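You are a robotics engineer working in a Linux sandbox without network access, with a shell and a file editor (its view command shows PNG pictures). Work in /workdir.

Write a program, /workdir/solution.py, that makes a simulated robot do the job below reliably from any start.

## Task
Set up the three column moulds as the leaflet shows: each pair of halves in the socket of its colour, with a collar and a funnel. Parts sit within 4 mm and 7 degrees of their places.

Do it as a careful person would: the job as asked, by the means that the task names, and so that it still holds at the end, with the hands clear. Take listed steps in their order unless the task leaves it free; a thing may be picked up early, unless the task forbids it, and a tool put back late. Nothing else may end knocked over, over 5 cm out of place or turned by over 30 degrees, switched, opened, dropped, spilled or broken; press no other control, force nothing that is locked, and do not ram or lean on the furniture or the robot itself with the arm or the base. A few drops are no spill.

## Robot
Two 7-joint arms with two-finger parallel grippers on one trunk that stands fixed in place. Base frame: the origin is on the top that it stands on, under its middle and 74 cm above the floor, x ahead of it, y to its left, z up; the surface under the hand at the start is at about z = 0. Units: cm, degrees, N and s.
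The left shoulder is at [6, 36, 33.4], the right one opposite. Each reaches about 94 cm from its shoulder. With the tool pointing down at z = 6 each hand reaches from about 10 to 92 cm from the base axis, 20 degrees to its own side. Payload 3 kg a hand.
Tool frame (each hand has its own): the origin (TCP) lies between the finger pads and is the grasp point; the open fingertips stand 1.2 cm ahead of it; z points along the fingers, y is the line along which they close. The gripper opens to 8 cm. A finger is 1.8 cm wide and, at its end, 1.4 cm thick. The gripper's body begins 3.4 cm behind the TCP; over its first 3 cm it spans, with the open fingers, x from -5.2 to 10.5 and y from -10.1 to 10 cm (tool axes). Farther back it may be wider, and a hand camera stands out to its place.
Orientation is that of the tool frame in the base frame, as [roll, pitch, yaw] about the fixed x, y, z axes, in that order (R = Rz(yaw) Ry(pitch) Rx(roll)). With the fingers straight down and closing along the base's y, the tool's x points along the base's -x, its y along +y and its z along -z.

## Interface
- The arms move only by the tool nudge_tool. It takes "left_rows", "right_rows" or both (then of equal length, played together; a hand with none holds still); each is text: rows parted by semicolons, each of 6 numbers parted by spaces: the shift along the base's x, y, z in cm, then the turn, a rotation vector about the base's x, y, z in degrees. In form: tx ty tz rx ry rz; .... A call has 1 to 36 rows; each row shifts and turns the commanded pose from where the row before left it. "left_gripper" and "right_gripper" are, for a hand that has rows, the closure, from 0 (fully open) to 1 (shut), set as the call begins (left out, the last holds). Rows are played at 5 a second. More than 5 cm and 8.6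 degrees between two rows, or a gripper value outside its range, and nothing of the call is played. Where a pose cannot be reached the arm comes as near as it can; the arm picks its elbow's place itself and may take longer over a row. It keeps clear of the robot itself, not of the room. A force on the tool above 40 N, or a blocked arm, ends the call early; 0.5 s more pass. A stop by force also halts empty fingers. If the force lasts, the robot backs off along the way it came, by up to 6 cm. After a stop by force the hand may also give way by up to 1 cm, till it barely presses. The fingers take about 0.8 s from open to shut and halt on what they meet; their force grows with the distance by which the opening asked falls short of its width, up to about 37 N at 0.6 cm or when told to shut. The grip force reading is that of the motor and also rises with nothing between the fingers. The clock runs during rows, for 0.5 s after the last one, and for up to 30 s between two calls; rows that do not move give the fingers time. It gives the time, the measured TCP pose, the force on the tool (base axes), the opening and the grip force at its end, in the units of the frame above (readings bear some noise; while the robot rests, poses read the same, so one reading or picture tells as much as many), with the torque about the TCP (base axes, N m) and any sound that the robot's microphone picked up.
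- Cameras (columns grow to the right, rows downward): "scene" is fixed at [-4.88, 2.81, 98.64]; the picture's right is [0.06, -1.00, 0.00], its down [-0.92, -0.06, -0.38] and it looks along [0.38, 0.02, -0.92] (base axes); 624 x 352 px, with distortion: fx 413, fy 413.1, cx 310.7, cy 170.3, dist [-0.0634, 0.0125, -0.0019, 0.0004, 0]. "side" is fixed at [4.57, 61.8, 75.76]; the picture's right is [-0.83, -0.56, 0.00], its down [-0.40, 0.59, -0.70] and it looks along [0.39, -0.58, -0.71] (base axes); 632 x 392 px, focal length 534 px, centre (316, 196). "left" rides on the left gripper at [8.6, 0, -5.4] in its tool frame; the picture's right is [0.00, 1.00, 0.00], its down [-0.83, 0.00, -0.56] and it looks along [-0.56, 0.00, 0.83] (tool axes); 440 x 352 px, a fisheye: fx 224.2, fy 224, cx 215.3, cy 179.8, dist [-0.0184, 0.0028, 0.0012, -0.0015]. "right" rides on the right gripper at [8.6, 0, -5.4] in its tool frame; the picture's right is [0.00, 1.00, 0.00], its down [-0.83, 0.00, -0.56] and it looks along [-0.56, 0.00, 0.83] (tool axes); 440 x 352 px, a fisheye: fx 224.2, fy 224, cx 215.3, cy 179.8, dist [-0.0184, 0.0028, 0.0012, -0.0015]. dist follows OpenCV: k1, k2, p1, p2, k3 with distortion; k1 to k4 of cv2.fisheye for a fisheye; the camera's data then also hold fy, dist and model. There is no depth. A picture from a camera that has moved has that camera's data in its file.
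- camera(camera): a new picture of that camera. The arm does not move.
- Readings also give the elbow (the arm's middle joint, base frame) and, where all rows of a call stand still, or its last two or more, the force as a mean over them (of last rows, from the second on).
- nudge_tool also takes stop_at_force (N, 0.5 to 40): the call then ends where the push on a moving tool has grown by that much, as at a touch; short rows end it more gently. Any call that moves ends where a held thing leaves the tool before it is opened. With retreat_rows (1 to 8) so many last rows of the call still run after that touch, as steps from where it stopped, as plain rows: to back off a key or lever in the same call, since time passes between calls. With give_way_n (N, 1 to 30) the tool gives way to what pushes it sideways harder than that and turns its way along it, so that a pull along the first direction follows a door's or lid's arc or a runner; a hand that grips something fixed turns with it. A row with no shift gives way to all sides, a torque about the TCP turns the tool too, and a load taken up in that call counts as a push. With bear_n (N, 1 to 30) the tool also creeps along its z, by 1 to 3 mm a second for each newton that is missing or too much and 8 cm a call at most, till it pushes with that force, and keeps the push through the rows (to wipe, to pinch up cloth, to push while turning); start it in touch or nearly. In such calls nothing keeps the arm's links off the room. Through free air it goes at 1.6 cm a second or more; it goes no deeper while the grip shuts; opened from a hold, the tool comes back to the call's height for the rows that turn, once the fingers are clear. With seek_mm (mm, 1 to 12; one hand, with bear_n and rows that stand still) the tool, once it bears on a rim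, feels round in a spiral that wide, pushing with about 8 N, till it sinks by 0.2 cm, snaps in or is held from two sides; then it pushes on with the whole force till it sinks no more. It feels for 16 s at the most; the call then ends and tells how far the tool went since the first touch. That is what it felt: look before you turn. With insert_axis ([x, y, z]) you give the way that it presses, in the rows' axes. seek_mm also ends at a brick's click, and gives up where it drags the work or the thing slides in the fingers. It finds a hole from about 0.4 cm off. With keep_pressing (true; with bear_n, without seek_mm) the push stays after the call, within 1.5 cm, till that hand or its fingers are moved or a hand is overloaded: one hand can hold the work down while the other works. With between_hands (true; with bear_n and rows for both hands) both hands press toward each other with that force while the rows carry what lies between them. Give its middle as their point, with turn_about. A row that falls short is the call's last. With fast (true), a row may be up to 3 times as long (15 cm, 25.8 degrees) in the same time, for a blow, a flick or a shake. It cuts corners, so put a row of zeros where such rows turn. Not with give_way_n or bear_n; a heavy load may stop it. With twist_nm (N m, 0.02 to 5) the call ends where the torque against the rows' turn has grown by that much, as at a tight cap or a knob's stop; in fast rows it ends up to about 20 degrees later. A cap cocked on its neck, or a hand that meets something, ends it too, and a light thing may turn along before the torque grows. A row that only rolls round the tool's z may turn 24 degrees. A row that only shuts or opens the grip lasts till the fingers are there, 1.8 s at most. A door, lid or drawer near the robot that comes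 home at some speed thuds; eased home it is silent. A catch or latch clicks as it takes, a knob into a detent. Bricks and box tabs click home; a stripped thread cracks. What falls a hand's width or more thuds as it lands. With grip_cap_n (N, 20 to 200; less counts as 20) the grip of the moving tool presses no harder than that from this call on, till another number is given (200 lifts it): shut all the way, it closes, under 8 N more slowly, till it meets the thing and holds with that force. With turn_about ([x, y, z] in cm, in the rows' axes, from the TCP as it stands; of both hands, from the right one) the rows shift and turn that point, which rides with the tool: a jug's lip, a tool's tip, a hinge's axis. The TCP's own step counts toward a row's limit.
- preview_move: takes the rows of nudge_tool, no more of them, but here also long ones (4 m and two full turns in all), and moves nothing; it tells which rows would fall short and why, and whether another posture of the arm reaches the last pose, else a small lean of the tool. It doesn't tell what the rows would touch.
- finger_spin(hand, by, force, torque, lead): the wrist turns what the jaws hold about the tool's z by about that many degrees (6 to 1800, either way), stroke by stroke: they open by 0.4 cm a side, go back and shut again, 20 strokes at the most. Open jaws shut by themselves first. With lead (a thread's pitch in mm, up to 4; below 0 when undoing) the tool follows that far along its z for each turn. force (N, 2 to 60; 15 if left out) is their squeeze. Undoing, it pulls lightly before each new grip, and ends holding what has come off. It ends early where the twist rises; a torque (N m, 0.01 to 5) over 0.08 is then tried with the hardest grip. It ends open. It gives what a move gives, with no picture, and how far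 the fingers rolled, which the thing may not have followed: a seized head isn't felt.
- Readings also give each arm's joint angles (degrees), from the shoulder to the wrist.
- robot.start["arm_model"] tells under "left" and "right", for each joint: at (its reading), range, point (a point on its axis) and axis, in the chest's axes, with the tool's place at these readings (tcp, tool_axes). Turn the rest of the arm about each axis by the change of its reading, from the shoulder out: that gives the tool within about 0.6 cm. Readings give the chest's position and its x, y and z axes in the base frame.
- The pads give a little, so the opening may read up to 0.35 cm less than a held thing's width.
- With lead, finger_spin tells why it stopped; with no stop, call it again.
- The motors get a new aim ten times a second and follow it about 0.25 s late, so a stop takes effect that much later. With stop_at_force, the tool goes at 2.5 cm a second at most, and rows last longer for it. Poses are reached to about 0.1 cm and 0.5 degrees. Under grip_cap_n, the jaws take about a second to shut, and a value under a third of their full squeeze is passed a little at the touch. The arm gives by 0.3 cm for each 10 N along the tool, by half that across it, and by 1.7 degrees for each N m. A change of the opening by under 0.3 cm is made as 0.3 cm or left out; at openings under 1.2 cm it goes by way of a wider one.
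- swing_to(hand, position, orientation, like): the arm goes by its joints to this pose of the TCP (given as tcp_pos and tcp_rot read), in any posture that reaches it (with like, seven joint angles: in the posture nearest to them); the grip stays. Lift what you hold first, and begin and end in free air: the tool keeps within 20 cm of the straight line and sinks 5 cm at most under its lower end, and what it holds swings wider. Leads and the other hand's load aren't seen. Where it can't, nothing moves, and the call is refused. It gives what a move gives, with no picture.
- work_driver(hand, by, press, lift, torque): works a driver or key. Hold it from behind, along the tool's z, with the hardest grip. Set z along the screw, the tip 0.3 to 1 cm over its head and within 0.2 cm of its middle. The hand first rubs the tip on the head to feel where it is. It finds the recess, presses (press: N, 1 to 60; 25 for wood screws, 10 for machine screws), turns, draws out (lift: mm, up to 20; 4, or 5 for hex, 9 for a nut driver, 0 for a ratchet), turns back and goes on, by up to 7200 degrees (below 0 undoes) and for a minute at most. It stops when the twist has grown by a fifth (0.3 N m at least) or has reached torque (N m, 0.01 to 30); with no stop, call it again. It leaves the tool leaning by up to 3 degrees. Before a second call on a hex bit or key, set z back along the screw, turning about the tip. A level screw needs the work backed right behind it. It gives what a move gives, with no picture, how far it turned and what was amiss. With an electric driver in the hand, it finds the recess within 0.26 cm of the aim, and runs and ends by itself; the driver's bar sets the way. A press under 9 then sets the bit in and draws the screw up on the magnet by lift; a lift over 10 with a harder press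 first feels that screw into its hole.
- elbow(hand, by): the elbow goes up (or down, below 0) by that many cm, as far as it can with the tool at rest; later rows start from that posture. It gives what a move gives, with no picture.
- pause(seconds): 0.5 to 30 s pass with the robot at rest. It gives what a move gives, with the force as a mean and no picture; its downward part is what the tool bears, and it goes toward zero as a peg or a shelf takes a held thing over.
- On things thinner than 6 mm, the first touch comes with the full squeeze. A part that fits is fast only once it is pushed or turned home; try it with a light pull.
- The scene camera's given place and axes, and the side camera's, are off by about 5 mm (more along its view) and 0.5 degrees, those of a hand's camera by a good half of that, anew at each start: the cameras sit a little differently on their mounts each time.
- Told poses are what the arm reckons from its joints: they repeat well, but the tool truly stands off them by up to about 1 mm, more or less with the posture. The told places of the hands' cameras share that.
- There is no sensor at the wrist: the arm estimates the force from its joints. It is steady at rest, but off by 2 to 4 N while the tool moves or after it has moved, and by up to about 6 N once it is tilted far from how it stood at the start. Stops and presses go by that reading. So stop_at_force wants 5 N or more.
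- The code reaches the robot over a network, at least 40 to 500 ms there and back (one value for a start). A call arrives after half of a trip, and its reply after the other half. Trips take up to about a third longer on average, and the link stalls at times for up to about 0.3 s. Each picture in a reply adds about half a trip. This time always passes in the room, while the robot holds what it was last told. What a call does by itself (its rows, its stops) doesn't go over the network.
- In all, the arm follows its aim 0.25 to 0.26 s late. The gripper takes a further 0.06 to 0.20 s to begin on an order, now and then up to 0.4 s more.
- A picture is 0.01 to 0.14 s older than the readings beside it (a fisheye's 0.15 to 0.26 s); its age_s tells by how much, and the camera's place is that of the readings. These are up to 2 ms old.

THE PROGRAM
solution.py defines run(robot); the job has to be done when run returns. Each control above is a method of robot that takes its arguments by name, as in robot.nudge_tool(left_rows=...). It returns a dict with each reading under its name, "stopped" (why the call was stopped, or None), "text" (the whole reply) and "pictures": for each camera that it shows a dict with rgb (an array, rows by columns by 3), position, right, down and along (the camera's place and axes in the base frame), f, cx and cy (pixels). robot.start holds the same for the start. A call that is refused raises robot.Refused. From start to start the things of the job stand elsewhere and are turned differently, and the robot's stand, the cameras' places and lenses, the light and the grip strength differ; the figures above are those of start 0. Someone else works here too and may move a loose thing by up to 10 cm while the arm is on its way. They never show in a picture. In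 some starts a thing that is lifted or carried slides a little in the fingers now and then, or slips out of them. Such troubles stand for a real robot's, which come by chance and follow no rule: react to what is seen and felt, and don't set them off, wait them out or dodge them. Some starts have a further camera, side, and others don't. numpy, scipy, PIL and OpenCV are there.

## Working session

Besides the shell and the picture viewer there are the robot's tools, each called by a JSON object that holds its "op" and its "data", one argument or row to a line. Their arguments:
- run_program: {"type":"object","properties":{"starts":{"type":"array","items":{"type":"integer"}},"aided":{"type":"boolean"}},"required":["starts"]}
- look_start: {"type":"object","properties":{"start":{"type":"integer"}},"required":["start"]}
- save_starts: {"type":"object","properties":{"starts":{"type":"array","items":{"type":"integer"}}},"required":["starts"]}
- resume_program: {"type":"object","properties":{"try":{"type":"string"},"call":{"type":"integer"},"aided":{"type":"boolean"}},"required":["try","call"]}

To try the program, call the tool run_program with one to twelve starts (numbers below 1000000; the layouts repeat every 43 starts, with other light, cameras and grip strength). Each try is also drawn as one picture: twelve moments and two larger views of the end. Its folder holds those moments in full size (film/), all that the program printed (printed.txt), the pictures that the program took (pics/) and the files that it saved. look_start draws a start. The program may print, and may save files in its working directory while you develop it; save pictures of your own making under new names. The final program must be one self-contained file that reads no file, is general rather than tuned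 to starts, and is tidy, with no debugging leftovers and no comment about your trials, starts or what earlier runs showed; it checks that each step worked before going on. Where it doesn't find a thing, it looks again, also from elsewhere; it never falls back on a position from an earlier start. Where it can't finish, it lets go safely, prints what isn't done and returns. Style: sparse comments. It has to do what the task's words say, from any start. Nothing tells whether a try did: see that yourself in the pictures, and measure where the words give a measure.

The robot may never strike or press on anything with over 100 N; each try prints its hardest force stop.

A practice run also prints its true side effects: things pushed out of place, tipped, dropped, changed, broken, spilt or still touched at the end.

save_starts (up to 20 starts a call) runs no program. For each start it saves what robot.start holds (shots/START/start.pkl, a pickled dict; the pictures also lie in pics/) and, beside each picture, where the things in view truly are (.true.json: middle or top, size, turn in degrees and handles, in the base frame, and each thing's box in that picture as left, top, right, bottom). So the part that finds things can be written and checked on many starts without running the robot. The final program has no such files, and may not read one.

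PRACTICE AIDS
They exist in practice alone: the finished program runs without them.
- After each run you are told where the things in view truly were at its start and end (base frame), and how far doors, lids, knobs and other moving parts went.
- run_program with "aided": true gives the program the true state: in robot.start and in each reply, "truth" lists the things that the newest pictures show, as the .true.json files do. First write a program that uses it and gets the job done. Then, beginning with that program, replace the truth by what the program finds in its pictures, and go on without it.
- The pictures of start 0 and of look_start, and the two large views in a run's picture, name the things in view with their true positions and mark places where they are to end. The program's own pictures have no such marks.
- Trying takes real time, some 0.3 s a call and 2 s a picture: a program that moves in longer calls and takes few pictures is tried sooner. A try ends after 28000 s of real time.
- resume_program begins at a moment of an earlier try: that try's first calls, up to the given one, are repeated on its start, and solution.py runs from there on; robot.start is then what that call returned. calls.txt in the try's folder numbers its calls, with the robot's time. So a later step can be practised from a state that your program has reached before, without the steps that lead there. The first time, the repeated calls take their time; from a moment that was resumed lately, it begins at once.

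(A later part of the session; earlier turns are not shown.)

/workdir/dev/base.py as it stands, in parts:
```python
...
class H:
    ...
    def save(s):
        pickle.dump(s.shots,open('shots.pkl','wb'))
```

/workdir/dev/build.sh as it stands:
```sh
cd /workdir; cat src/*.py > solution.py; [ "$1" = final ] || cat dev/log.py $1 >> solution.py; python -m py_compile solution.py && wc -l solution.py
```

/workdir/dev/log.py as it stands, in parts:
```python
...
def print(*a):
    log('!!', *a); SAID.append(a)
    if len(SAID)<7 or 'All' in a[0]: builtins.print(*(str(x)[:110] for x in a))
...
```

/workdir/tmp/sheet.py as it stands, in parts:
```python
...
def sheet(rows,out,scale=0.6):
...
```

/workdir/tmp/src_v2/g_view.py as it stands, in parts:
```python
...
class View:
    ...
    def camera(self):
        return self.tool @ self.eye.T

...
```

{"op": "run_program", "data": {
  "starts": [980676,689191,82674,614512,558116,896669],
  "aided": false
}}

```text
start 980676: the program ran to its end; ended at 855 s after 551 calls; force stops 0; side effects: none; picture: runs/042_start980676/film.png
truly, at the start (base frame, cm): column stand middle [22.7, 14.8, 1.7], turned 14.0 degrees; green column half middle [21.9, 41.1, 6.3], turned -90.0 degrees; green column half middle [27.5, 33.9, 6.3], turned -90.0 degrees; column collar middle [19.9, -7.9, 2.4], turned 34.0 degrees; pouring funnel middle [22.3, -16.7, 2.6], turned 90.0 degrees; yellow column half middle [21.9, 33.9, 6.3], turned 90.0 degrees; yellow column half middle [33.1, 41.1, 6.3], turned -90.0 degrees; column collar middle [28.8, -9.3, 2.4], turned -90.0 degrees; pouring funnel middle [28.9, -16.7, 2.6], turned 90.0 degrees; purple column half middle [27.5, 41.1, 6.3], turned 90.0 degrees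; purple column half middle [33.1, 33.9, 6.3], turned 90.0 degrees; column collar middle [35.4, -9.2, 2.4], turned -90.0 degrees; pouring funnel middle [35.5, -16.6, 2.6], turned 90.0 degrees; column mould leaflet middle [53.1, 9.0, 13.3], turned -96.0 degrees; pink face cloth middle [31.0, 64.4, 1.8], its own corners [[28.5, 66.0, 0.3], [18.4, 63.6, 0.5], [22.4, 61.9, 2.3], [38.0, 56.6, 0.3]], 36% lying open; shell holder middle [27.5, 37.5, 1.4], turned -90.0 degrees
truly, at the end (base frame, cm): column stand middle [22.7, 14.8, 1.7], turned 14.0 degrees; green column half middle [14.7, 11.8, 6.7], turned -166.0 degrees; green column half middle [14.3, 13.6, 6.7], turned 14.0 degrees; column collar middle [22.8, 14.9, 11.2], turned 15.0 degrees; pouring funnel middle [31.1, 16.9, 13.2], turned 106.0 degrees; yellow column half middle [22.5, 15.7, 6.7], turned 14.0 degrees; yellow column half middle [23.0, 13.9, 6.7], turned -166.0 degrees; column collar middle [14.5, 12.7, 11.2], turned 14.0 degrees; pouring funnel middle [22.8, 14.8, 13.2], turned 139.0 degrees; purple column half middle [30.8, 17.8, 6.7], turned 14.0 degrees; purple column half middle [31.2, 16.0, 6.7], turned -166.0 degrees; column collar middle [31.0, 16.8, 11.2], turned 14.0 degrees; pouring funnel middle [14.5, 12.8, 13.2], turned 78.0 degrees; pink face cloth middle [31.0, 64.4, 1.8], its own corners [[28.5, 66.0, 0.3], [18.4, 63.6, 0.5], [22.4, 61.9, 2.3], [38.0, 56.6, 0.3]], 36% lying open
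All three moulds are set up.

start 689191: the program ran to its end; ended at 1096 s after 640 calls; force stops 0; side effects: none; picture: runs/042_start689191/film.png
truly, at the start (base frame, cm): column stand middle [28.1, 17.7, 1.7], turned -1.0 degrees; green column half middle [26.9, 41.1, 6.3], turned -90.0 degrees; green column half middle [32.5, 33.9, 6.3], turned -90.0 degrees; column collar middle [26.9, -9.9, 2.4], turned -90.0 degrees; pouring funnel middle [26.9, -17.3, 2.6], turned 90.0 degrees; yellow column half middle [26.9, 33.9, 6.3], turned 90.0 degrees; yellow column half middle [38.1, 41.1, 6.3], turned -90.0 degrees; column collar middle [33.5, -9.9, 2.4], turned -90.0 degrees; pouring funnel middle [33.5, -17.3, 2.6], turned 90.0 degrees; purple column half middle [32.5, 41.1, 6.3], turned 90.0 degrees; purple column half middle [38.1, 33.9, 6.3], turned 90.0 degrees; column collar middle [40.1, -9.9, 2.4], turned -90.0 degrees; pouring funnel middle [40.1, -17.3, 2.6], turned 90.0 degrees; column mould leaflet middle [56.7, 3.5, 13.3], turned -93.0 degrees; pink face cloth middle [36.0, 64.4, 1.8], its own corners [[33.5, 66.0, 0.3], [23.4, 63.6, 0.5], [27.4, 61.9, 2.3], [43.0, 56.6, 0.3]], 36% lying open; shell holder middle [32.5, 37.5, 1.4], turned -90.0 degrees
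truly, at the end (base frame, cm): column stand middle [28.1, 17.7, 1.7], turned -1.0 degrees; green column half middle [19.6, 17.0, 6.7], turned 178.0 degrees; green column half middle [19.6, 18.8, 6.7], turned -2.0 degrees; column collar middle [28.0, 17.7, 11.2], turned -2.0 degrees; pouring funnel middle [36.6, 17.5, 13.2], turned 91.0 degrees; yellow column half middle [28.1, 18.6, 6.7], turned -1.0 degrees; yellow column half middle [28.0, 16.8, 6.7], turned 179.0 degrees; column collar middle [19.7, 18.0, 11.2], turned -2.0 degrees; pouring funnel middle [28.1, 17.7, 13.2], turned 88.0 degrees; purple column half middle [36.6, 18.5, 6.7], turned -1.0 degrees; purple column half middle [36.6, 16.7, 6.7], turned 179.0 degrees; column collar middle [36.6, 17.5, 11.2], turned -1.0 degrees; pouring funnel middle [19.7, 18.0, 13.2], turned 121.0 degrees; pink face cloth middle [36.0, 64.4, 1.8], its own corners [[33.5, 66.0, 0.3], [23.4, 63.6, 0.5], [27.4, 61.9, 2.3], [43.0, 56.6, 0.3]], 36% lying open
All three moulds are set up.

start 82674: the program ran to its end; ended at 748 s after 514 calls; force stops 0; side effects: none; picture: runs/042_start82674/film.png
truly, at the start (base frame, cm): column stand middle [29.2, -4.5, 1.7], turned -4.0 degrees; green column half middle [26.9, 31.1, 6.3], turned -90.0 degrees; green column half middle [32.5, 23.9, 6.3], turned -90.0 degrees; column collar middle [25.1, -20.8, 2.4], turned 0.0 degrees; pouring funnel middle [26.9, -27.3, 2.6], turned 90.0 degrees; yellow column half middle [24.8, 19.0, 5.5], turned 1.0 degrees; yellow column half middle [38.1, 31.1, 6.3], turned -90.0 degrees; column collar middle [33.5, -19.9, 2.4], turned -90.0 degrees; pouring funnel middle [33.5, -27.3, 2.6], turned 90.0 degrees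; purple column half middle [32.5, 31.1, 6.3], turned 90.0 degrees; purple column half middle [38.1, 23.9, 6.3], turned 90.0 degrees; column collar middle [40.1, -19.9, 2.4], turned -90.0 degrees; pouring funnel middle [40.1, -27.3, 2.6], turned 90.0 degrees; funnel holder middle [33.5, -23.5, 0.8], turned -90.0 degrees; column mould leaflet middle [58.4, 6.9, 13.3], turned -97.0 degrees; shell holder middle [32.5, 27.5, 1.4], turned -90.0 degrees
truly, at the end (base frame, cm): column stand middle [29.2, -4.5, 1.7], turned -4.0 degrees; green column half middle [20.8, -2.9, 6.7], turned -5.0 degrees; green column half middle [20.6, -4.7, 6.7], turned 175.0 degrees; column collar middle [29.2, -4.5, 11.2], turned -4.0 degrees; pouring funnel middle [29.2, -4.6, 13.2], turned 90.0 degrees; yellow column half middle [29.3, -3.6, 6.7], turned -4.0 degrees; yellow column half middle [29.1, -5.5, 6.7], turned 176.0 degrees; column collar middle [37.7, -5.2, 11.2], turned -3.0 degrees; pouring funnel middle [37.7, -5.2, 13.2], turned 90.0 degrees; purple column half middle [37.6, -6.1, 6.7], turned 176.0 degrees; purple column half middle [37.7, -4.3, 6.7], turned -4.0 degrees; column collar middle [20.8, -3.8, 11.2], turned -5.0 degrees; pouring funnel middle [20.8, -3.9, 13.2], turned 78.0 degrees
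Setback: the funnel is not where it was
All three moulds are set up.

start 614512: the program ran to its end; ended at 762 s after 496 calls; force stops 0; side effects: none; picture: runs/042_start614512/film.png
truly, at the start (base frame, cm): column stand middle [23.8, 8.4, 1.7], turned -154.0 degrees; green column half middle [21.9, 36.1, 6.3], turned -90.0 degrees; green column half middle [27.5, 28.9, 6.3], turned -90.0 degrees; column collar middle [18.9, -14.7, 2.4], turned 142.0 degrees; pouring funnel middle [18.7, -27.9, 2.3], turned 163.0 degrees; yellow column half middle [18.2, 24.8, 5.5], turned 147.0 degrees; yellow column half middle [33.1, 36.1, 6.3], turned -90.0 degrees; column collar middle [28.5, -14.9, 2.4], turned -90.0 degrees; pouring funnel middle [28.5, -22.3, 2.6], turned 90.0 degrees; purple column half middle [27.5, 36.1, 6.3], turned 90.0 degrees; purple column half middle [33.1, 28.9, 6.3], turned 90.0 degrees; column collar middle [37.1, -17.7, 2.4], turned -32.0 degrees; pouring funnel middle [35.8, -27.9, 2.3], turned -36.0 degrees; column mould leaflet middle [53.5, 7.7, 13.3], turned -88.0 degrees; funnel holder middle [28.5, -18.5, 0.8], turned -90.0 degrees; shell holder middle [27.5, 32.5, 1.4], turned -90.0 degrees
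truly, at the end (base frame, cm): column stand middle [23.8, 8.4, 1.7], turned -154.0 degrees; green column half middle [31.9, 11.2, 6.7], turned -154.0 degrees; green column half middle [31.1, 12.9, 6.7], turned 26.0 degrees; column collar middle [16.2, 4.8, 11.2], turned 25.0 degrees; pouring funnel middle [16.1, 4.8, 13.2], turned 60.0 degrees; yellow column half middle [23.4, 9.3, 6.7], turned 26.0 degrees; yellow column half middle [24.2, 7.6, 6.7], turned -154.0 degrees; column collar middle [23.8, 8.5, 11.2], turned -154.0 degrees; pouring funnel middle [23.7, 8.4, 13.2], turned 90.0 degrees; purple column half middle [15.8, 5.6, 6.7], turned 26.0 degrees; purple column half middle [16.5, 4.0, 6.7], turned -154.0 degrees; column collar middle [31.5, 12.0, 11.2], turned 26.0 degrees; pouring funnel middle [31.5, 12.0, 13.2], turned -41.0 degrees; pink face cloth middle [31.0, 59.4, 1.8], its own corners [[28.5, 61.0, 0.3], [18.4, 58.6, 0.5], [22.4, 56.9, 2.3], [38.0, 51.6, 0.3]], 36% lying open
All three moulds are set up.

start 558116: the program ran to its end; ended at 930 s after 575 calls; force stops 1, the hardest at 40 N; side effects: none; picture: runs/042_start558116/film.png
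truly, at the start (base frame, cm): column stand middle [25.6, -1.2, 1.7], turned -29.0 degrees; green column half middle [21.9, 31.1, 6.3], turned -90.0 degrees; green column half middle [27.5, 23.9, 6.3], turned -90.0 degrees; column collar middle [21.9, -19.9, 2.4], turned -90.0 degrees; pouring funnel middle [22.1, -34.0, 1.7], turned -177.0 degrees; yellow column half middle [37.2, 26.3, 5.5], turned 86.0 degrees; yellow column half middle [33.1, 31.1, 6.3], turned -90.0 degrees; column collar middle [28.5, -19.9, 2.4], turned -90.0 degrees; pouring funnel middle [28.5, -27.3, 2.6], turned 90.0 degrees; purple column half middle [27.5, 31.1, 6.3], turned 90.0 degrees; purple column half middle [33.1, 23.9, 6.3], turned 90.0 degrees; column collar middle [35.1, -19.9, 2.4], turned -90.0 degrees; pouring funnel middle [35.1, -27.3, 2.6], turned 90.0 degrees; column mould leaflet middle [53.3, 2.9, 13.3], turned -89.0 degrees; shell holder middle [27.5, 27.5, 1.4], turned -90.0 degrees; ball of twine middle [63.0, 49.0, 3.5], turned 120.0 degrees
truly, at the end (base frame, cm): column stand middle [25.6, -1.2, 1.7], turned -29.0 degrees; green column half middle [18.6, 3.7, 6.7], turned -29.0 degrees; green column half middle [17.7, 2.1, 6.7], turned 151.0 degrees; column collar middle [33.0, -5.3, 11.2], turned -28.0 degrees; pouring funnel middle [33.1, -5.3, 13.2], turned 166.0 degrees; yellow column half middle [25.1, -2.0, 6.7], turned 151.0 degrees; yellow column half middle [26.0, -0.4, 6.7], turned -29.0 degrees; column collar middle [25.5, -1.2, 11.2], turned -29.0 degrees; pouring funnel middle [18.2, 2.8, 13.2], turned 91.0 degrees; purple column half middle [32.6, -6.1, 6.7], turned 152.0 degrees; purple column half middle [33.5, -4.5, 6.7], turned -28.0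 degrees; column collar middle [18.2, 2.9, 11.2], turned -29.0 degrees; pouring funnel middle [25.6, -1.3, 13.2], turned 93.0 degrees
Setback: the yellow half is not where it was
Setback: the fingers did not shut on the funnel
All three moulds are set up.

start 896669: the program ran to its end; ended at 778 s after 510 calls; force stops 0; side effects: none; picture: runs/042_start896669/film.png
truly, at the start (base frame, cm): column stand middle [31.0, 6.2, 1.7], turned -153.0 degrees; green column half middle [26.9, 31.1, 6.3], turned -90.0 degrees; green column half middle [32.5, 23.9, 6.3], turned -90.0 degrees; column collar middle [26.4, -19.5, 2.4], turned -89.0 degrees; pouring funnel middle [26.4, -32.4, 2.3], turned 144.0 degrees; yellow column half middle [42.1, 22.0, 5.5], turned 90.0 degrees; yellow column half middle [38.1, 31.1, 6.3], turned -90.0 degrees; column collar middle [33.0, -19.3, 2.4], turned -89.0 degrees; pouring funnel middle [33.2, -26.7, 2.6], turned 91.0 degrees; purple column half middle [32.5, 31.1, 6.3], turned 90.0 degrees; purple column half middle [38.1, 23.9, 6.3], turned 90.0 degrees; column collar middle [39.6, -19.2, 2.4], turned -89.0 degrees; pouring funnel middle [39.8, -26.5, 2.6], turned 91.0 degrees; column mould leaflet middle [57.6, 0.2, 13.3], turned -88.0 degrees; shell holder middle [32.5, 27.5, 1.4], turned -90.0 degrees; ball of twine middle [68.0, 49.0, 3.5], turned 120.0 degrees
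truly, at the end (base frame, cm): column stand middle [31.0, 6.2, 1.7], turned -153.0 degrees; green column half middle [39.0, 9.2, 6.7], turned -154.0 degrees; green column half middle [38.2, 10.9, 6.7], turned 26.0 degrees; column collar middle [31.1, 6.2, 11.2], turned -153.0 degrees; pouring funnel middle [23.3, 2.4, 13.2], turned 166.0 degrees; yellow column half middle [31.5, 5.4, 6.7], turned -153.0 degrees; yellow column half middle [30.7, 7.0, 6.7], turned 27.0 degrees; column collar middle [23.4, 2.5, 11.2], turned -153.0 degrees; pouring funnel middle [31.1, 6.1, 13.2], turned 93.0 degrees; purple column half middle [23.9, 1.6, 6.7], turned -153.0 degrees; purple column half middle [23.0, 3.2, 6.7], turned 27.0 degrees; column collar middle [38.6, 10.1, 11.2], turned -154.0 degrees; pouring funnel middle [38.7, 10.0, 13.2], turned 81.0 degrees
Setback: the purple half has left the fingers
Setback: the right arm was stopped: stopped (right hand): the held thing left the tool; the commanded pose is now the measured one
All three moulds are set up.
```

```bash
cd /workdir; d=runs/042_start558116; ls $d | head -20; ls $d/pics | wc -l; grep -n -i "force\|stop" $d/calls.txt | grep -v "stop_at_force" | head; head -c 1500 $d/calls.txt; cat tmp/sheet.py
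```

```text
calls.txt
film
film.png
pics
printed.txt
solution.py
274
1 2.0 s nudge_tool
2 3.4 s nudge_tool
3 5.4 s swing_to
4 8.1 s swing_to
5 11.2 s swing_to
6 12.3 s pause
7 12.4 s camera
8 16.0 s swing_to
9 17.1 s pause
10 17.1 s camera
11 20.9 s swing_to
12 21.9 s pause
13 22.0 s camera
14 24.4 s swing_to
15 25.5 s pause
16 25.6 s camera
17 29.3 s swing_to
18 30.4 s pause
19 30.5 s camera
20 33.5 s swing_to
21 35.4 s swing_to
22 37.7 s swing_to
23 39.5 s swing_to
24 41.3 s swing_to
25 42.2 s swing_to
26 43.3 s pause
27 43.4 s camera
28 47.0 s swing_to
29 48.8 s swing_to
30 49.9 s pause
31 50.0 s camera
32 52.0 s swing_to
33 54.2 s swing_to
34 55.9 s swing_to
35 57.0 s pause
36 57.1 s camera
37 66.2 s swing_to
38 68.2 s swing_to
39 70.7 s swing_to
40 73.4 s swing_to
41 74.5 s pause
42 74.5 s camera
43 78.3 s swing_to
44 79.3 s pause
45 79.4 s camera
46 83.1 s swing_to
47 86.6 s swing_to
48 87.7 s pause
49 87.8 s camera
50 89.8 s swing_to
51 91.7 s swing_to
52 92.8 s pause
53 93.0 s camera
54 96.7 s swing_to
55 97.7 s pause
56 97.8 s camera
57 99.8 s swing_to
58 101.5 s swing_to
59 102.9 s swing_to
60 104.0 s pause
61 104.1 s camera
62 105.7 s swing_to
63 107.3 s swing_to
64 109.2 s swing_to
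65 111.1 s swing_to
66 112.2 s pause
67 112.3 s camera
68 115.2 s swing_to
69 118.2 s swing_to
70 119.3 s pause
71 119.4 s camera
72 151.7 s swing_to
73 153.4 s swing_to
74 154.8 s nudge_tool
75 155.9 s pause
76 155.9 s camera
77 157.9 s nudge_tool
78 159.0 s pause
79 159.1 s camera
80 160.0 s nudge_tool
81 162.0 s nudge_tool
82 163.4 s nudge_tool
83 164import glob,sys
from PIL import Image, ImageDraw
def sheet(rows,out,scale=0.6):
    W,H=int(440*scale),int(352*scale)
    cols=max(len(r[1]) for r in rows)
    im=Image.new('RGB',(W*cols,H*len(rows)))
    for j,(run,calls) in enumerate(rows):
        L=[l.split() for l in open(f'runs/{run}/calls.txt')]
        cams=[int(l[0]) for l in L if l[3]=='camera']
        f=[x for x in sorted(glob.glob(f'runs/{run}/pics/*.png')) if '/000_' not in x]
        for i,c in enumerate(calls):
            p=Image.open(f[cams.index(c)]).resize((W,H),Image.LANCZOS)
            ImageDraw.Draw(p).text((4,4),f'{run[-3:]} c{c}',fill=(255,255,0))
            im.paste(p,(i*W,j*H))
    im.save(out)
if __name__=='__main__':
    sheet([('032_start246',[74,77,86,89,93,98]),('032_start252',[112,115,122,127,130,133]),('032_start253',[207,210,219,222,225,229])],'tmp/a.png')
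```

View /workdir/runs/042_start558116/film.png

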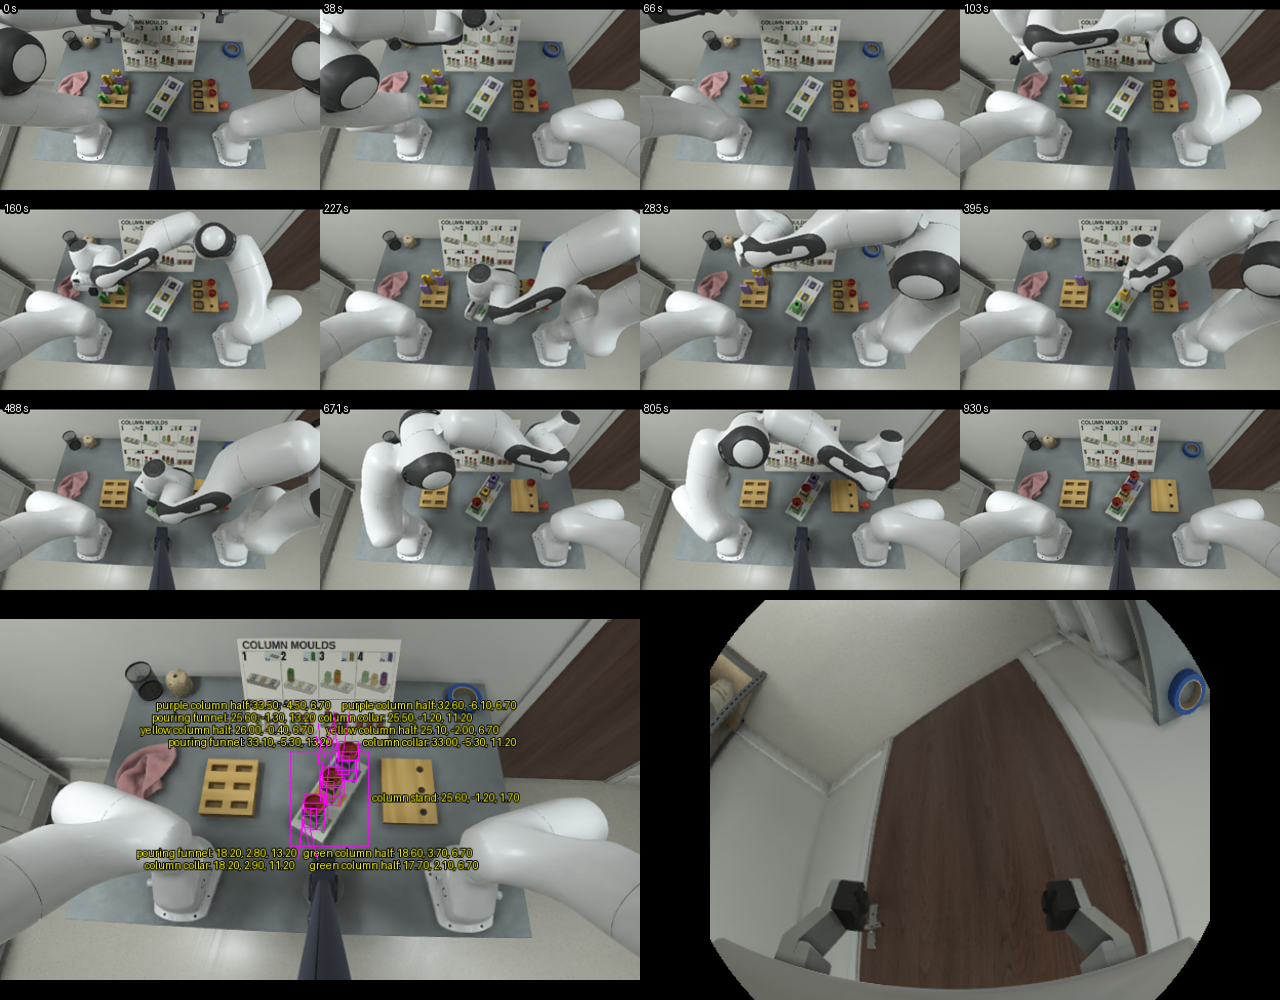

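```bash
cd /workdir && d=runs/042_start558116; sed -n '480,575p' $d/calls.txt | awk '{printf "%s:%s:%s  ", $1,$2,substr($4,1,5)}'; echo; cat $d/printed.txt; ls $d/pics | tail -4; cat $d/pics/$(ls $d/pics | tail -2 | head -1)
```

```text
480:747.0:pause  481:747.1:camer  482:749.1:nudge  483:750.2:pause  484:750.3:camer  485:751.5:nudge  486:754.7:nudge  487:756.1:nudge  488:757.5:nudge  489:759.7:nudge  490:761.9:swing  491:765.3:swing  492:766.7:nudge  493:767.8:pause  494:767.9:camer  495:770.7:swing  496:771.8:pause  497:771.9:camer  498:804.7:swing  499:806.7:nudge  500:807.8:pause  501:807.9:camer  502:810.0:nudge  503:811.1:pause  504:811.2:camer  505:812.1:nudge  506:814.9:nudge  507:816.7:nudge  508:817.9:nudge  509:819.9:nudge  510:821.0:pause  511:821.1:camer  512:837.3:swing  513:838.5:swing  514:839.5:pause  515:839.6:camer  516:842.1:nudge  517:846.1:nudge  518:847.6:nudge  519:849.0:nudge  520:850.1:pause  521:850.2:camer  522:852.0:nudge  523:853.1:pause  524:853.2:camer  525:855.6:swing  526:857.4:swing  527:858.7:swing  528:861.6:swing  529:864.1:swing  530:865.8:swing  531:867.0:nudge  532:868.1:pause  533:868.2:camer  534:870.2:nudge  535:871.4:pause  536:871.4:camer  537:872.3:nudge  538:875.9:nudge  539:877.7:nudge  540:878.9:nudge  541:881.7:nudge  542:882.8:pause  543:882.9:camer  544:887.0:swing  545:890.4:swing  546:891.5:pause  547:891.6:camer  548:892.8:nudge  549:894.8:nudge  550:895.9:pause  551:896.0:camer  552:897.9:nudge  553:899.0:pause  554:899.1:camer  555:903.5:nudge  556:904.9:nudge  557:906.1:nudge  558:907.1:pause  559:907.2:camer  560:908.3:nudge  561:909.4:pause  562:909.5:camer  563:912.0:swing  564:913.6:nudge  565:914.7:pause  566:914.8:camer  567:918.5:swing  568:919.6:pause  569:919.7:camer  570:923.1:swing  571:924.2:pause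  572:924.3:camer  573:926.5:swing  574:928.5:swing  575:930.5:swing  
Setback: the yellow half is not where it was
Setback: the fingers did not shut on the funnel
All three moulds are set up.
620_right.json
620_right.png
623_right.json
623_right.png
{"position": [19.77, 8.92, 29.37], "right": [0.8657, 0.5005, 0.0007], "down": [0.4121, -0.7135, 0.5667], "along": [0.2842, -0.4903, -0.8239], "f": 224.2, "cx": 215.3, "cy": 179.8, "fy": 224.0, "dist": [-0.0184, 0.0028, 0.0012, -0.0015], "model": "fisheye", "age_s": 0.22}
```

```bash
cd /workdir && python - <<'E'
import sys; sys.path.insert(0,'tmp')
from sheet import sheet
r='042_start558116'
sheet([(r,[481,484,494,497]),(r,[501,504,511,515]),(r,[521,524,533,536])],'tmp/a.png',0.9)
E
sh dev/build.sh
```

```text
2080 solution.py
```

View /workdir/tmp/a.png

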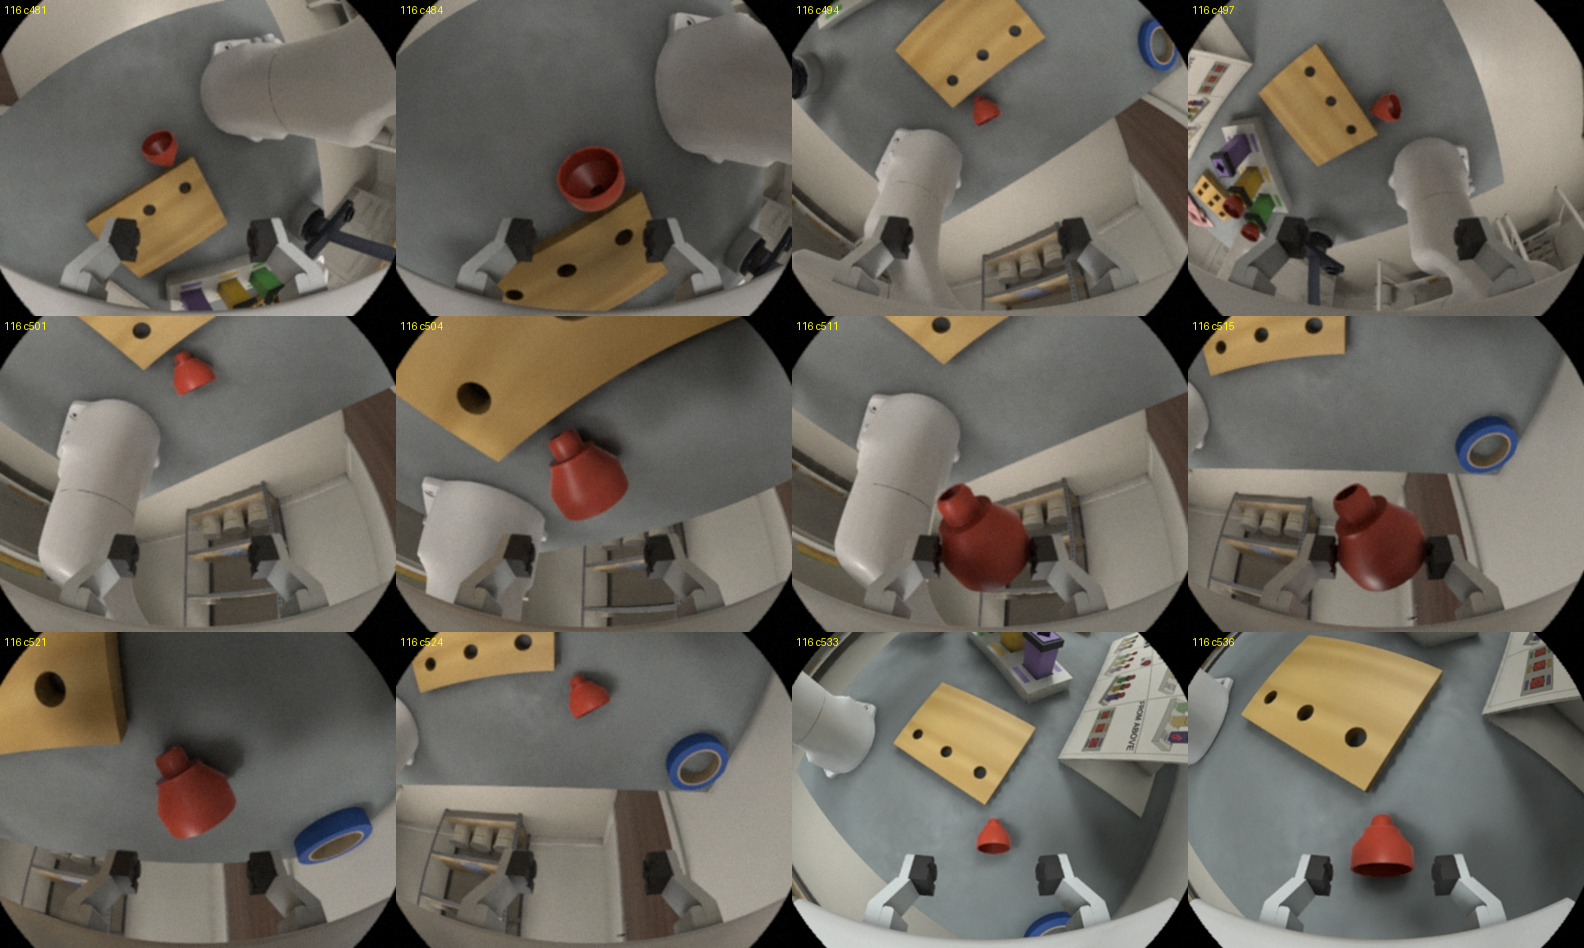

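```bash
cd /workdir && cat > solution.py <<'E'
import numpy as np
from PIL import Image
def run(robot):
    s=robot.start
    print({k:v for k,v in s.items() if k.startswith('left') or k=='stopped'})
    r=robot.camera(camera='left'); Image.fromarray(r['pictures']['left']['rgb']).save('p0.png')
    for t in r.get('truth',[]):
        if 'funnel' in t['name']: print(t['name'],t['centre'],t['tilt'],t['yaw'])
    r=robot.nudge_tool(left_rows=";".join(["0 0 0 0 0 0"]*3),left_gripper=1,grip_cap_n=22)
    print(r['text'][:900])
    r=robot.camera(camera='left'); Image.fromarray(r['pictures']['left']['rgb']).save('p1.png')
    for t in r.get('truth',[]):
        if 'funnel' in t['name']: print(t['name'],t['centre'],t['tilt'],t['yaw'])
E
```

```text
(no output)
```

{"op": "resume_program", "data": {
  "try": "042_start558116",
  "call": 486,
  "aided": true
}}

```text
start 558116: the program ran to its end; ended at 757 s after 3 calls; force stops 0; side effects: cm cup0 is still touched; picture: runs/043_start558116/film.png
truly, at the start (base frame, cm): column stand middle [25.6, -1.2, 1.7], turned -29.0 degrees; green column half middle [21.9, 31.1, 6.3], turned -90.0 degrees; green column half middle [27.5, 23.9, 6.3], turned -90.0 degrees; column collar middle [21.9, -19.9, 2.4], turned -90.0 degrees; pouring funnel middle [22.1, -34.0, 1.7], turned -177.0 degrees; yellow column half middle [37.2, 26.3, 5.5], turned 86.0 degrees; yellow column half middle [33.1, 31.1, 6.3], turned -90.0 degrees; column collar middle [28.5, -19.9, 2.4], turned -90.0 degrees; pouring funnel middle [28.5, -27.3, 2.6], turned 90.0 degrees; purple column half middle [27.5, 31.1, 6.3], turned 90.0 degrees; purple column half middle [33.1, 23.9, 6.3], turned 90.0 degrees; column collar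 middle [35.1, -19.9, 2.4], turned -90.0 degrees; pouring funnel middle [35.1, -27.3, 2.6], turned 90.0 degrees; column mould leaflet middle [53.3, 2.9, 13.3], turned -89.0 degrees; shell holder middle [27.5, 27.5, 1.4], turned -90.0 degrees; ball of twine middle [63.0, 49.0, 3.5], turned 120.0 degrees
truly, at the end (base frame, cm): column stand middle [25.6, -1.2, 1.7], turned -29.0 degrees; green column half middle [18.6, 3.7, 6.7], turned -29.0 degrees; green column half middle [17.7, 2.1, 6.7], turned 151.0 degrees; column collar middle [33.0, -5.3, 11.2], turned -28.0 degrees; pouring funnel middle [22.3, -34.3, 1.8], turned 174.0 degrees; yellow column half middle [25.1, -2.0, 6.7], turned 151.0 degrees; yellow column half middle [26.0, -0.4, 6.7], turned -29.0 degrees; column collar middle [25.5, -1.2, 11.2], turned -29.0 degrees; pouring funnel middle [18.2, 2.8, 13.2], turned 91.0 degrees; purple column half middle [32.6, -6.1, 6.7], turned 152.0 degrees; purple column half middle [33.5, -4.5, 6.7], turned -28.0 degrees; column collar middle [18.2, 2.9, 11.2], turned -29.0 degrees; pouring funnel middle [25.6, -1.3, 13.2], turned 93.0 degrees; funnel holder middle [28.5, -23.5, 0.8], turned -90.0 degrees; purple soap middle [24.4, -41.9, -30.6], turned -91.0 degrees; green soap tray middle [28.0, -38.0, -31.5], turned -90.0 degrees
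{'stopped': None, 'left_tcp_pos': [23.21, -34.53, 3.93], 'left_tcp_rot': [161.6, -17.3, -110.8], 'left_ft_force': [0.9, -0.6, 3.5], 'left_moment': [0.07, 0.03, -0.02], 'left_finger_gap': 5.75, 'left_grasp_force': 0.1, 'left_joint angles': [88.3, 58.0, -23.0, 77.6, 55.1, 58.3, 107.0], 'left_elbow': [10.19, 5.31, 43.69], "left joints allow a turn about the tool's z of": [40.0, 0.0]}
pouring funnel [22.1, -34.0, 1.7] 63 -177.0
pouring funnel [18.2, 2.8, 13.2] 0 91.0
pouring funnel [25.6, -1.3, 13.2] 0 93.0
funnel holder [28.5, -23.5, 0.8] 0 -90.0
time_s: 757.0
left_tcp_pos: [23.24, -34.55, 4.17]
left_tcp_rot: [161.4, -17.4, -110.4]
left_ft_force: [0.8, -1.5, 8.1]
left_mean force: [0.7, -1.07, 6.63]
left_moment: [-0.03, 0.11, -0.09]
left_finger_gap: 3.94
left_grasp_force: 18.0
left_joint angles: [88.2, 57.7, -23.0, 77.7, 55.2, 58.3, 107.2]
left_elbow: [10.2, 5.3, 43.92]
right_tcp_pos: [29.21, -85.31, 38.09]
right_tcp_rot: [178.7, 17.7, 143.5]
right_ft_force: [0.8, 1.6, 0.9]
right_mean force: [0.81, 1.64, 0.94]
right_moment: [-0.05, 0.47, -0.1]
right_finger_gap: 5.27
right_grasp_force: 0.1
right_joint angles: [17.1, -43.3, -71.7, 124.4, -40.5, 58.8, -0.9]
right_elbow: [-10.63, -49.28, 58.21]
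left joints allow a turn about the tool's z of: [40.0, 0.0]
chest position: [0.01, 0.0, 33.38]
chest axes: [[1.0, 0.0, 0.0], [0.0, 1.0, -0.0001], [0.0, 0.0001, 1.0]]
head pan, tilt: [1.7, 67.0]
pouring funnel [22.3, -34.3, 1.8] 61 174.0
pouring funnel [18.2, 2.8, 13.2] 0 91.0
pouring funnel [25.6, -1.3, 13.2] 0 93.0
funnel holder [28.5, -23.5, 0.8] 0 -90.0
```

```bash
cd /workdir && sh dev/build.sh final; ls runs | tail -2
```

```text
2004 solution.py
042_start980676
043_start558116
```

```bash
cd /workdir && cat > solution.py <<'E'
def run(robot):
    s=robot.start
    print(s['stopped'], s['text'][:500])
E
python - <<'E'
# call durations, to spot calls that were cut short
L=[l.split() for l in open('/workdir/runs/042_start558116/calls.txt')]
t=0
out=[]
for l in L:
    d=float(l[1])-t; t=float(l[1])
    if l[3]!='pause' and l[3]!='camera': out.append(f"{l[0]}{l[3][0]}{d:.1f}")
    elif l[3]=='camera': out.append('|')
print(' '.join(out))
E
```

```text
1n2.0 2n1.4 3s2.0 4s2.7 5s3.1 | 8s3.6 | 11s3.8 | 14s2.4 | 17s3.7 | 20s3.0 21s1.9 22s2.3 23s1.8 24s1.8 25s0.9 | 28s3.6 29s1.8 | 32s2.0 33s2.2 34s1.7 | 37s9.1 38s2.0 39s2.5 40s2.7 | 43s3.8 | 46s3.7 47s3.5 | 50s2.0 51s1.9 | 54s3.7 | 57s2.0 58s1.7 59s1.4 | 62s1.6 63s1.6 64s1.9 65s1.9 | 68s2.9 69s3.0 | 72s32.3 73s1.7 74n1.4 | 77n2.0 | 80n0.9 81n2.0 82n1.4 83n1.2 84n1.8 | 87s2.7 88s3.0 89s1.5 | 92n1.1 93n4.2 | 96n1.9 | 99n5.6 100n1.4 101n1.2 | 104n1.8 | 107s4.0 108n1.3 | 111n1.9 | 114n0.9 115n2.0 116n1.6 117n1.2 118n1.6 | 121s3.3 122s1.8 | 125n1.1 126n4.2 | 129n1.9 | 132n3.2 133n1.2 | 136n1.4 | 139n3.2 140n1.2 | 143n1.4 | 146n5.7 147n1.4 148n1.9 | 151n1.7 | 154s4.1 155s2.4 156n1.3 | 159n1.9 | 162n0.9 163n2.0 164n1.4 165n1.2 166n1.6 | 169s2.1 170s1.9 | 173n1.1 174n4.4 | 177n2.0 | 180n5.5 181n1.3 182n1.3 | 185n1.6 | 188s3.5 189s2.6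 190n1.2 | 193n1.9 | 196n1.0 197n2.0 198n1.8 199n1.2 200n1.6 | 203s2.9 204s1.7 | 207n1.3 208n4.2 | 211n1.9 | 214n5.6 215n1.4 216n1.2 | 219n1.7 | 222s4.7 223s1.8 224s1.1 225n1.4 | 228n1.7 | 231n0.9 232n3.0 233n1.6 234n1.2 235n1.7 | 238s1.5 239s2.0 240s2.0 | 243n1.2 244n4.2 | 247n2.0 | 250n5.7 251n1.4 252n1.6 | 255n1.6 | 258s5.3 259s3.8 260n1.2 | 263n1.7 | 266n0.9 267n3.0 268n1.4 269n1.2 270n1.6 | 273s4.1 274s3.8 | 277n1.1 278n4.4 | 281n2.0 | 284n5.9 285n1.4 286n1.6 | 289n1.6 | 292s5.9 293n1.2 | 296n2.0 | 299n1.0 300n2.0 301n1.4 302n1.3 303n2.4 | 306s2.6 | 309n1.1 310n1.1 | 313n2.0 | 316n5.3 317n2.1 318n1.2 | 321n1.2 | 324s4.0 325s2.9 326s3.0 327s2.6 328s1.7 329n2.1 | 332n0.9 333s1.9 334n1.4 | 337s3.6 | 340s3.4 341s3.7 342s1.2 | 345s5.3 346s1.3 347n1.6 | 350n2.0 | 353n1.2 354n2.1 355n1.9 356n1.2 357n1.6 | 360s2.4 | 363n1.2 364n1.2 | 367n2.0 | 370n5.3 371n1.4 372n1.2 | 375n1.0 | 378s3.1 379n1.2 | 382n1.9 | 385n1.1 386n2.0 387n1.4 388n1.2 389n1.6 | 392s2.1 | 395n1.1 396n1.0 | 399n1.9 | 402n5.3 403n1.4 404n1.2 | 407n1.1 | 410s2.4 411n1.4 | 414n2.1 | 417n1.5 418n2.0 419n1.6 420n1.2 421n1.7 | 424s2.1 425s1.7 | 428n1.3 429n1.4 | 432n2.0 | 435n4.6 436n1.4 437n1.2 | 440n1.1 | 443s2.8 444s1.8 445n1.5 | 448n2.5 | 451n1.4 452n2.0 453n1.8 454n1.3 455n2.0 | 458s2.0 459s1.7 | 462n1.2 463n2.0 | 466n2.1 | 469n4.4 470n1.4 471n1.2 | 474n1.1 | 477s32.7 478s2.4 479n1.2 | 482n2.0 | 485n1.2 486n3.2 487n1.4 488n1.4 489n2.2 490s2.2 491s3.4 492n1.4 | 495s2.8 | 498s32.8 499n2.0 | 502n2.1 | 505n0.9 506n2.8 507n1.8 508n1.2 509n2.0 | 512s16.2 513s1.2 | 516n2.5 517n4.0 518n1.5 519n1.4 | 522n1.8 | 525s2.4 526s1.8 527s1.3 528s2.9 529s2.5 530s1.7 531n1.2 | 534n2.0 | 537n0.9 538n3.6 539n1.8 540n1.2 541n2.8 | 544s4.1 545s3.4 | 548n1.2 549n2.0 | 552n1.9 | 555n4.4 556n1.4 557n1.2 | 560n1.1 | 563s2.5 564n1.6 |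 567s3.7 | 570s3.4 | 573s2.2 574s2.0 575s2.0
```

{"op": "resume_program", "data": {
  "try": "042_start558116",
  "call": 487,
  "aided": true
}}

```text
start 558116: the program ran to its end; ended at 756 s after 0 calls; force stops 1, the hardest at 40 N; side effects: cm cup0 is still touched; picture: runs/044_start558116/film.png
truly, at the start (base frame, cm): column stand middle [25.6, -1.2, 1.7], turned -29.0 degrees; green column half middle [21.9, 31.1, 6.3], turned -90.0 degrees; green column half middle [27.5, 23.9, 6.3], turned -90.0 degrees; column collar middle [21.9, -19.9, 2.4], turned -90.0 degrees; pouring funnel middle [22.1, -34.0, 1.7], turned -177.0 degrees; yellow column half middle [37.2, 26.3, 5.5], turned 86.0 degrees; yellow column half middle [33.1, 31.1, 6.3], turned -90.0 degrees; column collar middle [28.5, -19.9, 2.4], turned -90.0 degrees; pouring funnel middle [28.5, -27.3, 2.6], turned 90.0 degrees; purple column half middle [27.5, 31.1, 6.3], turned 90.0 degrees; purple column half middle [33.1, 23.9, 6.3], turned 90.0 degrees; column collar middle [35.1, -19.9, 2.4], turned -90.0 degrees; pouring funnel middle [35.1, -27.3, 2.6], turned 90.0 degrees; column mould leaflet middle [53.3, 2.9, 13.3], turned -89.0 degrees; shell holder middle [27.5, 27.5, 1.4], turned -90.0 degrees; ball of twine middle [63.0, 49.0, 3.5], turned 120.0 degrees
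truly, at the end (base frame, cm): column stand middle [25.6, -1.2, 1.7], turned -29.0 degrees; green column half middle [18.6, 3.7, 6.7], turned -29.0 degrees; green column half middle [17.7, 2.1, 6.7], turned 151.0 degrees; column collar middle [33.0, -5.3, 11.2], turned -28.0 degrees; pouring funnel middle [22.3, -34.4, 1.8], turned 172.0 degrees; yellow column half middle [25.1, -2.0, 6.7], turned 151.0 degrees; yellow column half middle [26.0, -0.4, 6.7], turned -29.0 degrees; column collar middle [25.5, -1.2, 11.2], turned -29.0 degrees; pouring funnel middle [18.2, 2.8, 13.2], turned 91.0 degrees; purple column half middle [32.6, -6.1, 6.7], turned 152.0 degrees; purple column half middle [33.5, -4.5, 6.7], turned -28.0 degrees; column collar middle [18.2, 2.9, 11.2], turned -29.0 degrees; pouring funnel middle [25.6, -1.3, 13.2], turned 93.0 degrees; funnel holder middle [28.5, -23.5, 0.8], turned -90.0 degrees; purple soap middle [24.4, -41.9, -30.6], turned -91.0 degrees; green soap tray middle [28.0, -38.0, -31.5], turned -90.0 degrees
stopped in row 1 (left hand): the force on the tool passed its limit at 40 N (the readings are from after the stop); the commanded pose is now the measured one time_s: 756.1
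left_tcp_pos: [23.27, -34.57, 4.27]
left_tcp_rot: [161.4, -17.6, -110.7]
left_ft_force: [0.2, -0.1, 5.2]
left_mean force: [0.53, -0.17, 4.56]
left_moment: [0.0, -0.03, -0.1]
left_finger_gap: 3.84
left_grasp_force: 18.8
left_joint angles: [88.1, 57.7, -23.0, 77.6, 55.2, 58.5, 106.9]
left_elbow: [10.31, 5.39, 43.88]
right_tcp_pos: [29.2, -85.31, 38.12]
right_tcp_rot: [178.7, 17.7, 143.5]
right_ft_force: [0.7, 1.6, 1.0]
right_mean force: [0.81, 1.64, 0.92]
right_moment: [-0.05, 0.47,
```

```bash
cd /workdir && sh dev/build.sh final
```

```text
2004 solution.py
```

```bash
cd /workdir && cat > tmp/dur.py <<'E'
import sys
L=[l.split() for l in open(f'/workdir/runs/{sys.argv[1]}/calls.txt')]
a,b=(int(sys.argv[2]),int(sys.argv[3])) if len(sys.argv)>2 else (0,9999)
t=0; out=[]
for l in L:
    d=float(l[1])-t; t=float(l[1])
    if a<=int(l[0])<=b:
        if l[3]=='camera': out.append(f'[{l[0]}]')
        elif l[3]!='pause': out.append(f"{l[3][0]}{d:.1f}")
print(' '.join(out))
E
python tmp/dur.py 042_start896669 60 360
```

```text
s1.6 [62] s2.0 s1.8 [66] s1.9 s2.0 s2.2 [71] s31.8 s1.7 n1.7 [76] n2.0 [79] n1.1 n2.0 n1.5 n1.3 n1.7 [86] s2.0 s2.0 s1.0 [91] n1.2 n4.2 [95] n1.8 [98] n6.3 n1.5 n1.0 [103] n1.8 [106] s5.3 n1.3 [110] n2.0 [113] n1.1 n2.0 n1.5 n1.3 n1.7 [120] s4.2 [123] n1.3 n4.3 [127] n2.1 [130] n5.9 n1.4 n1.3 [135] n1.8 [138] s5.2 n1.2 [142] n2.0 [145] n1.0 n2.1 n1.5 n1.3 n1.6 [152] s4.0 [155] n1.2 n4.5 [159] n2.0 [162] n6.0 n1.5 n1.3 [167] n1.8 [170] s3.6 s2.3 n1.3 [175] n2.0 [178] n1.0 n2.1 n1.5 n1.3 n1.7 [185] s2.7 s2.4 [189] n1.3 n4.5 [193] n2.0 [196] n5.7 n1.4 n1.3 [201] n1.7 [204] s3.4 n1.3 [208] n1.8 [211] n1.1 n3.1 n1.7 n1.3 n1.6 [218] s2.9 [221] n1.3 n4.2 [225] n2.0 [228] n5.7 n1.5 n1.7 [233] n1.5 [236] s3.4 s2.3 n1.3 [241] n1.8 [244] n1.0 n3.1 n1.6 n1.3 n1.7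 [251] s0.9 s1.9 n1.9 [256] s3.9 [259] s3.4 [262] s5.8 s4.0 n1.7 [267] n1.8 [270] n1.1 n3.1 n1.9 n1.3 n1.7 [277] s2.7 s2.4 [281] n1.2 n3.9 [285] n2.0 [288] n6.0 n1.6 n1.5 [293] n1.5 [296] s2.4 n1.3 [300] n2.0 [303] n1.1 n1.8 n1.5 n1.3 n1.6 [310] s3.4 [313] n1.2 n1.2 [317] n2.1 [320] n5.3 n1.6 n1.3 [325] n1.1 [328] s3.5 s1.8 s2.2 s2.7 n2.2 [335] n2.0 [338] n1.0 n1.7 n1.5 n1.4 n1.7 [345] s3.3 [348] n1.2 n0.9 [352] n2.2 [355] n5.3 n1.5 n1.1 [360]
```

```bash
cd /workdir && python - <<'E'
import sys; sys.path.insert(0,'tmp')
from sheet import sheet
r='042_start896669'
sheet([(r,[241,244,251,256]),(r,[259,262,270,277])],'tmp/a.png',0.8)
E
```

```text
(no output)
```

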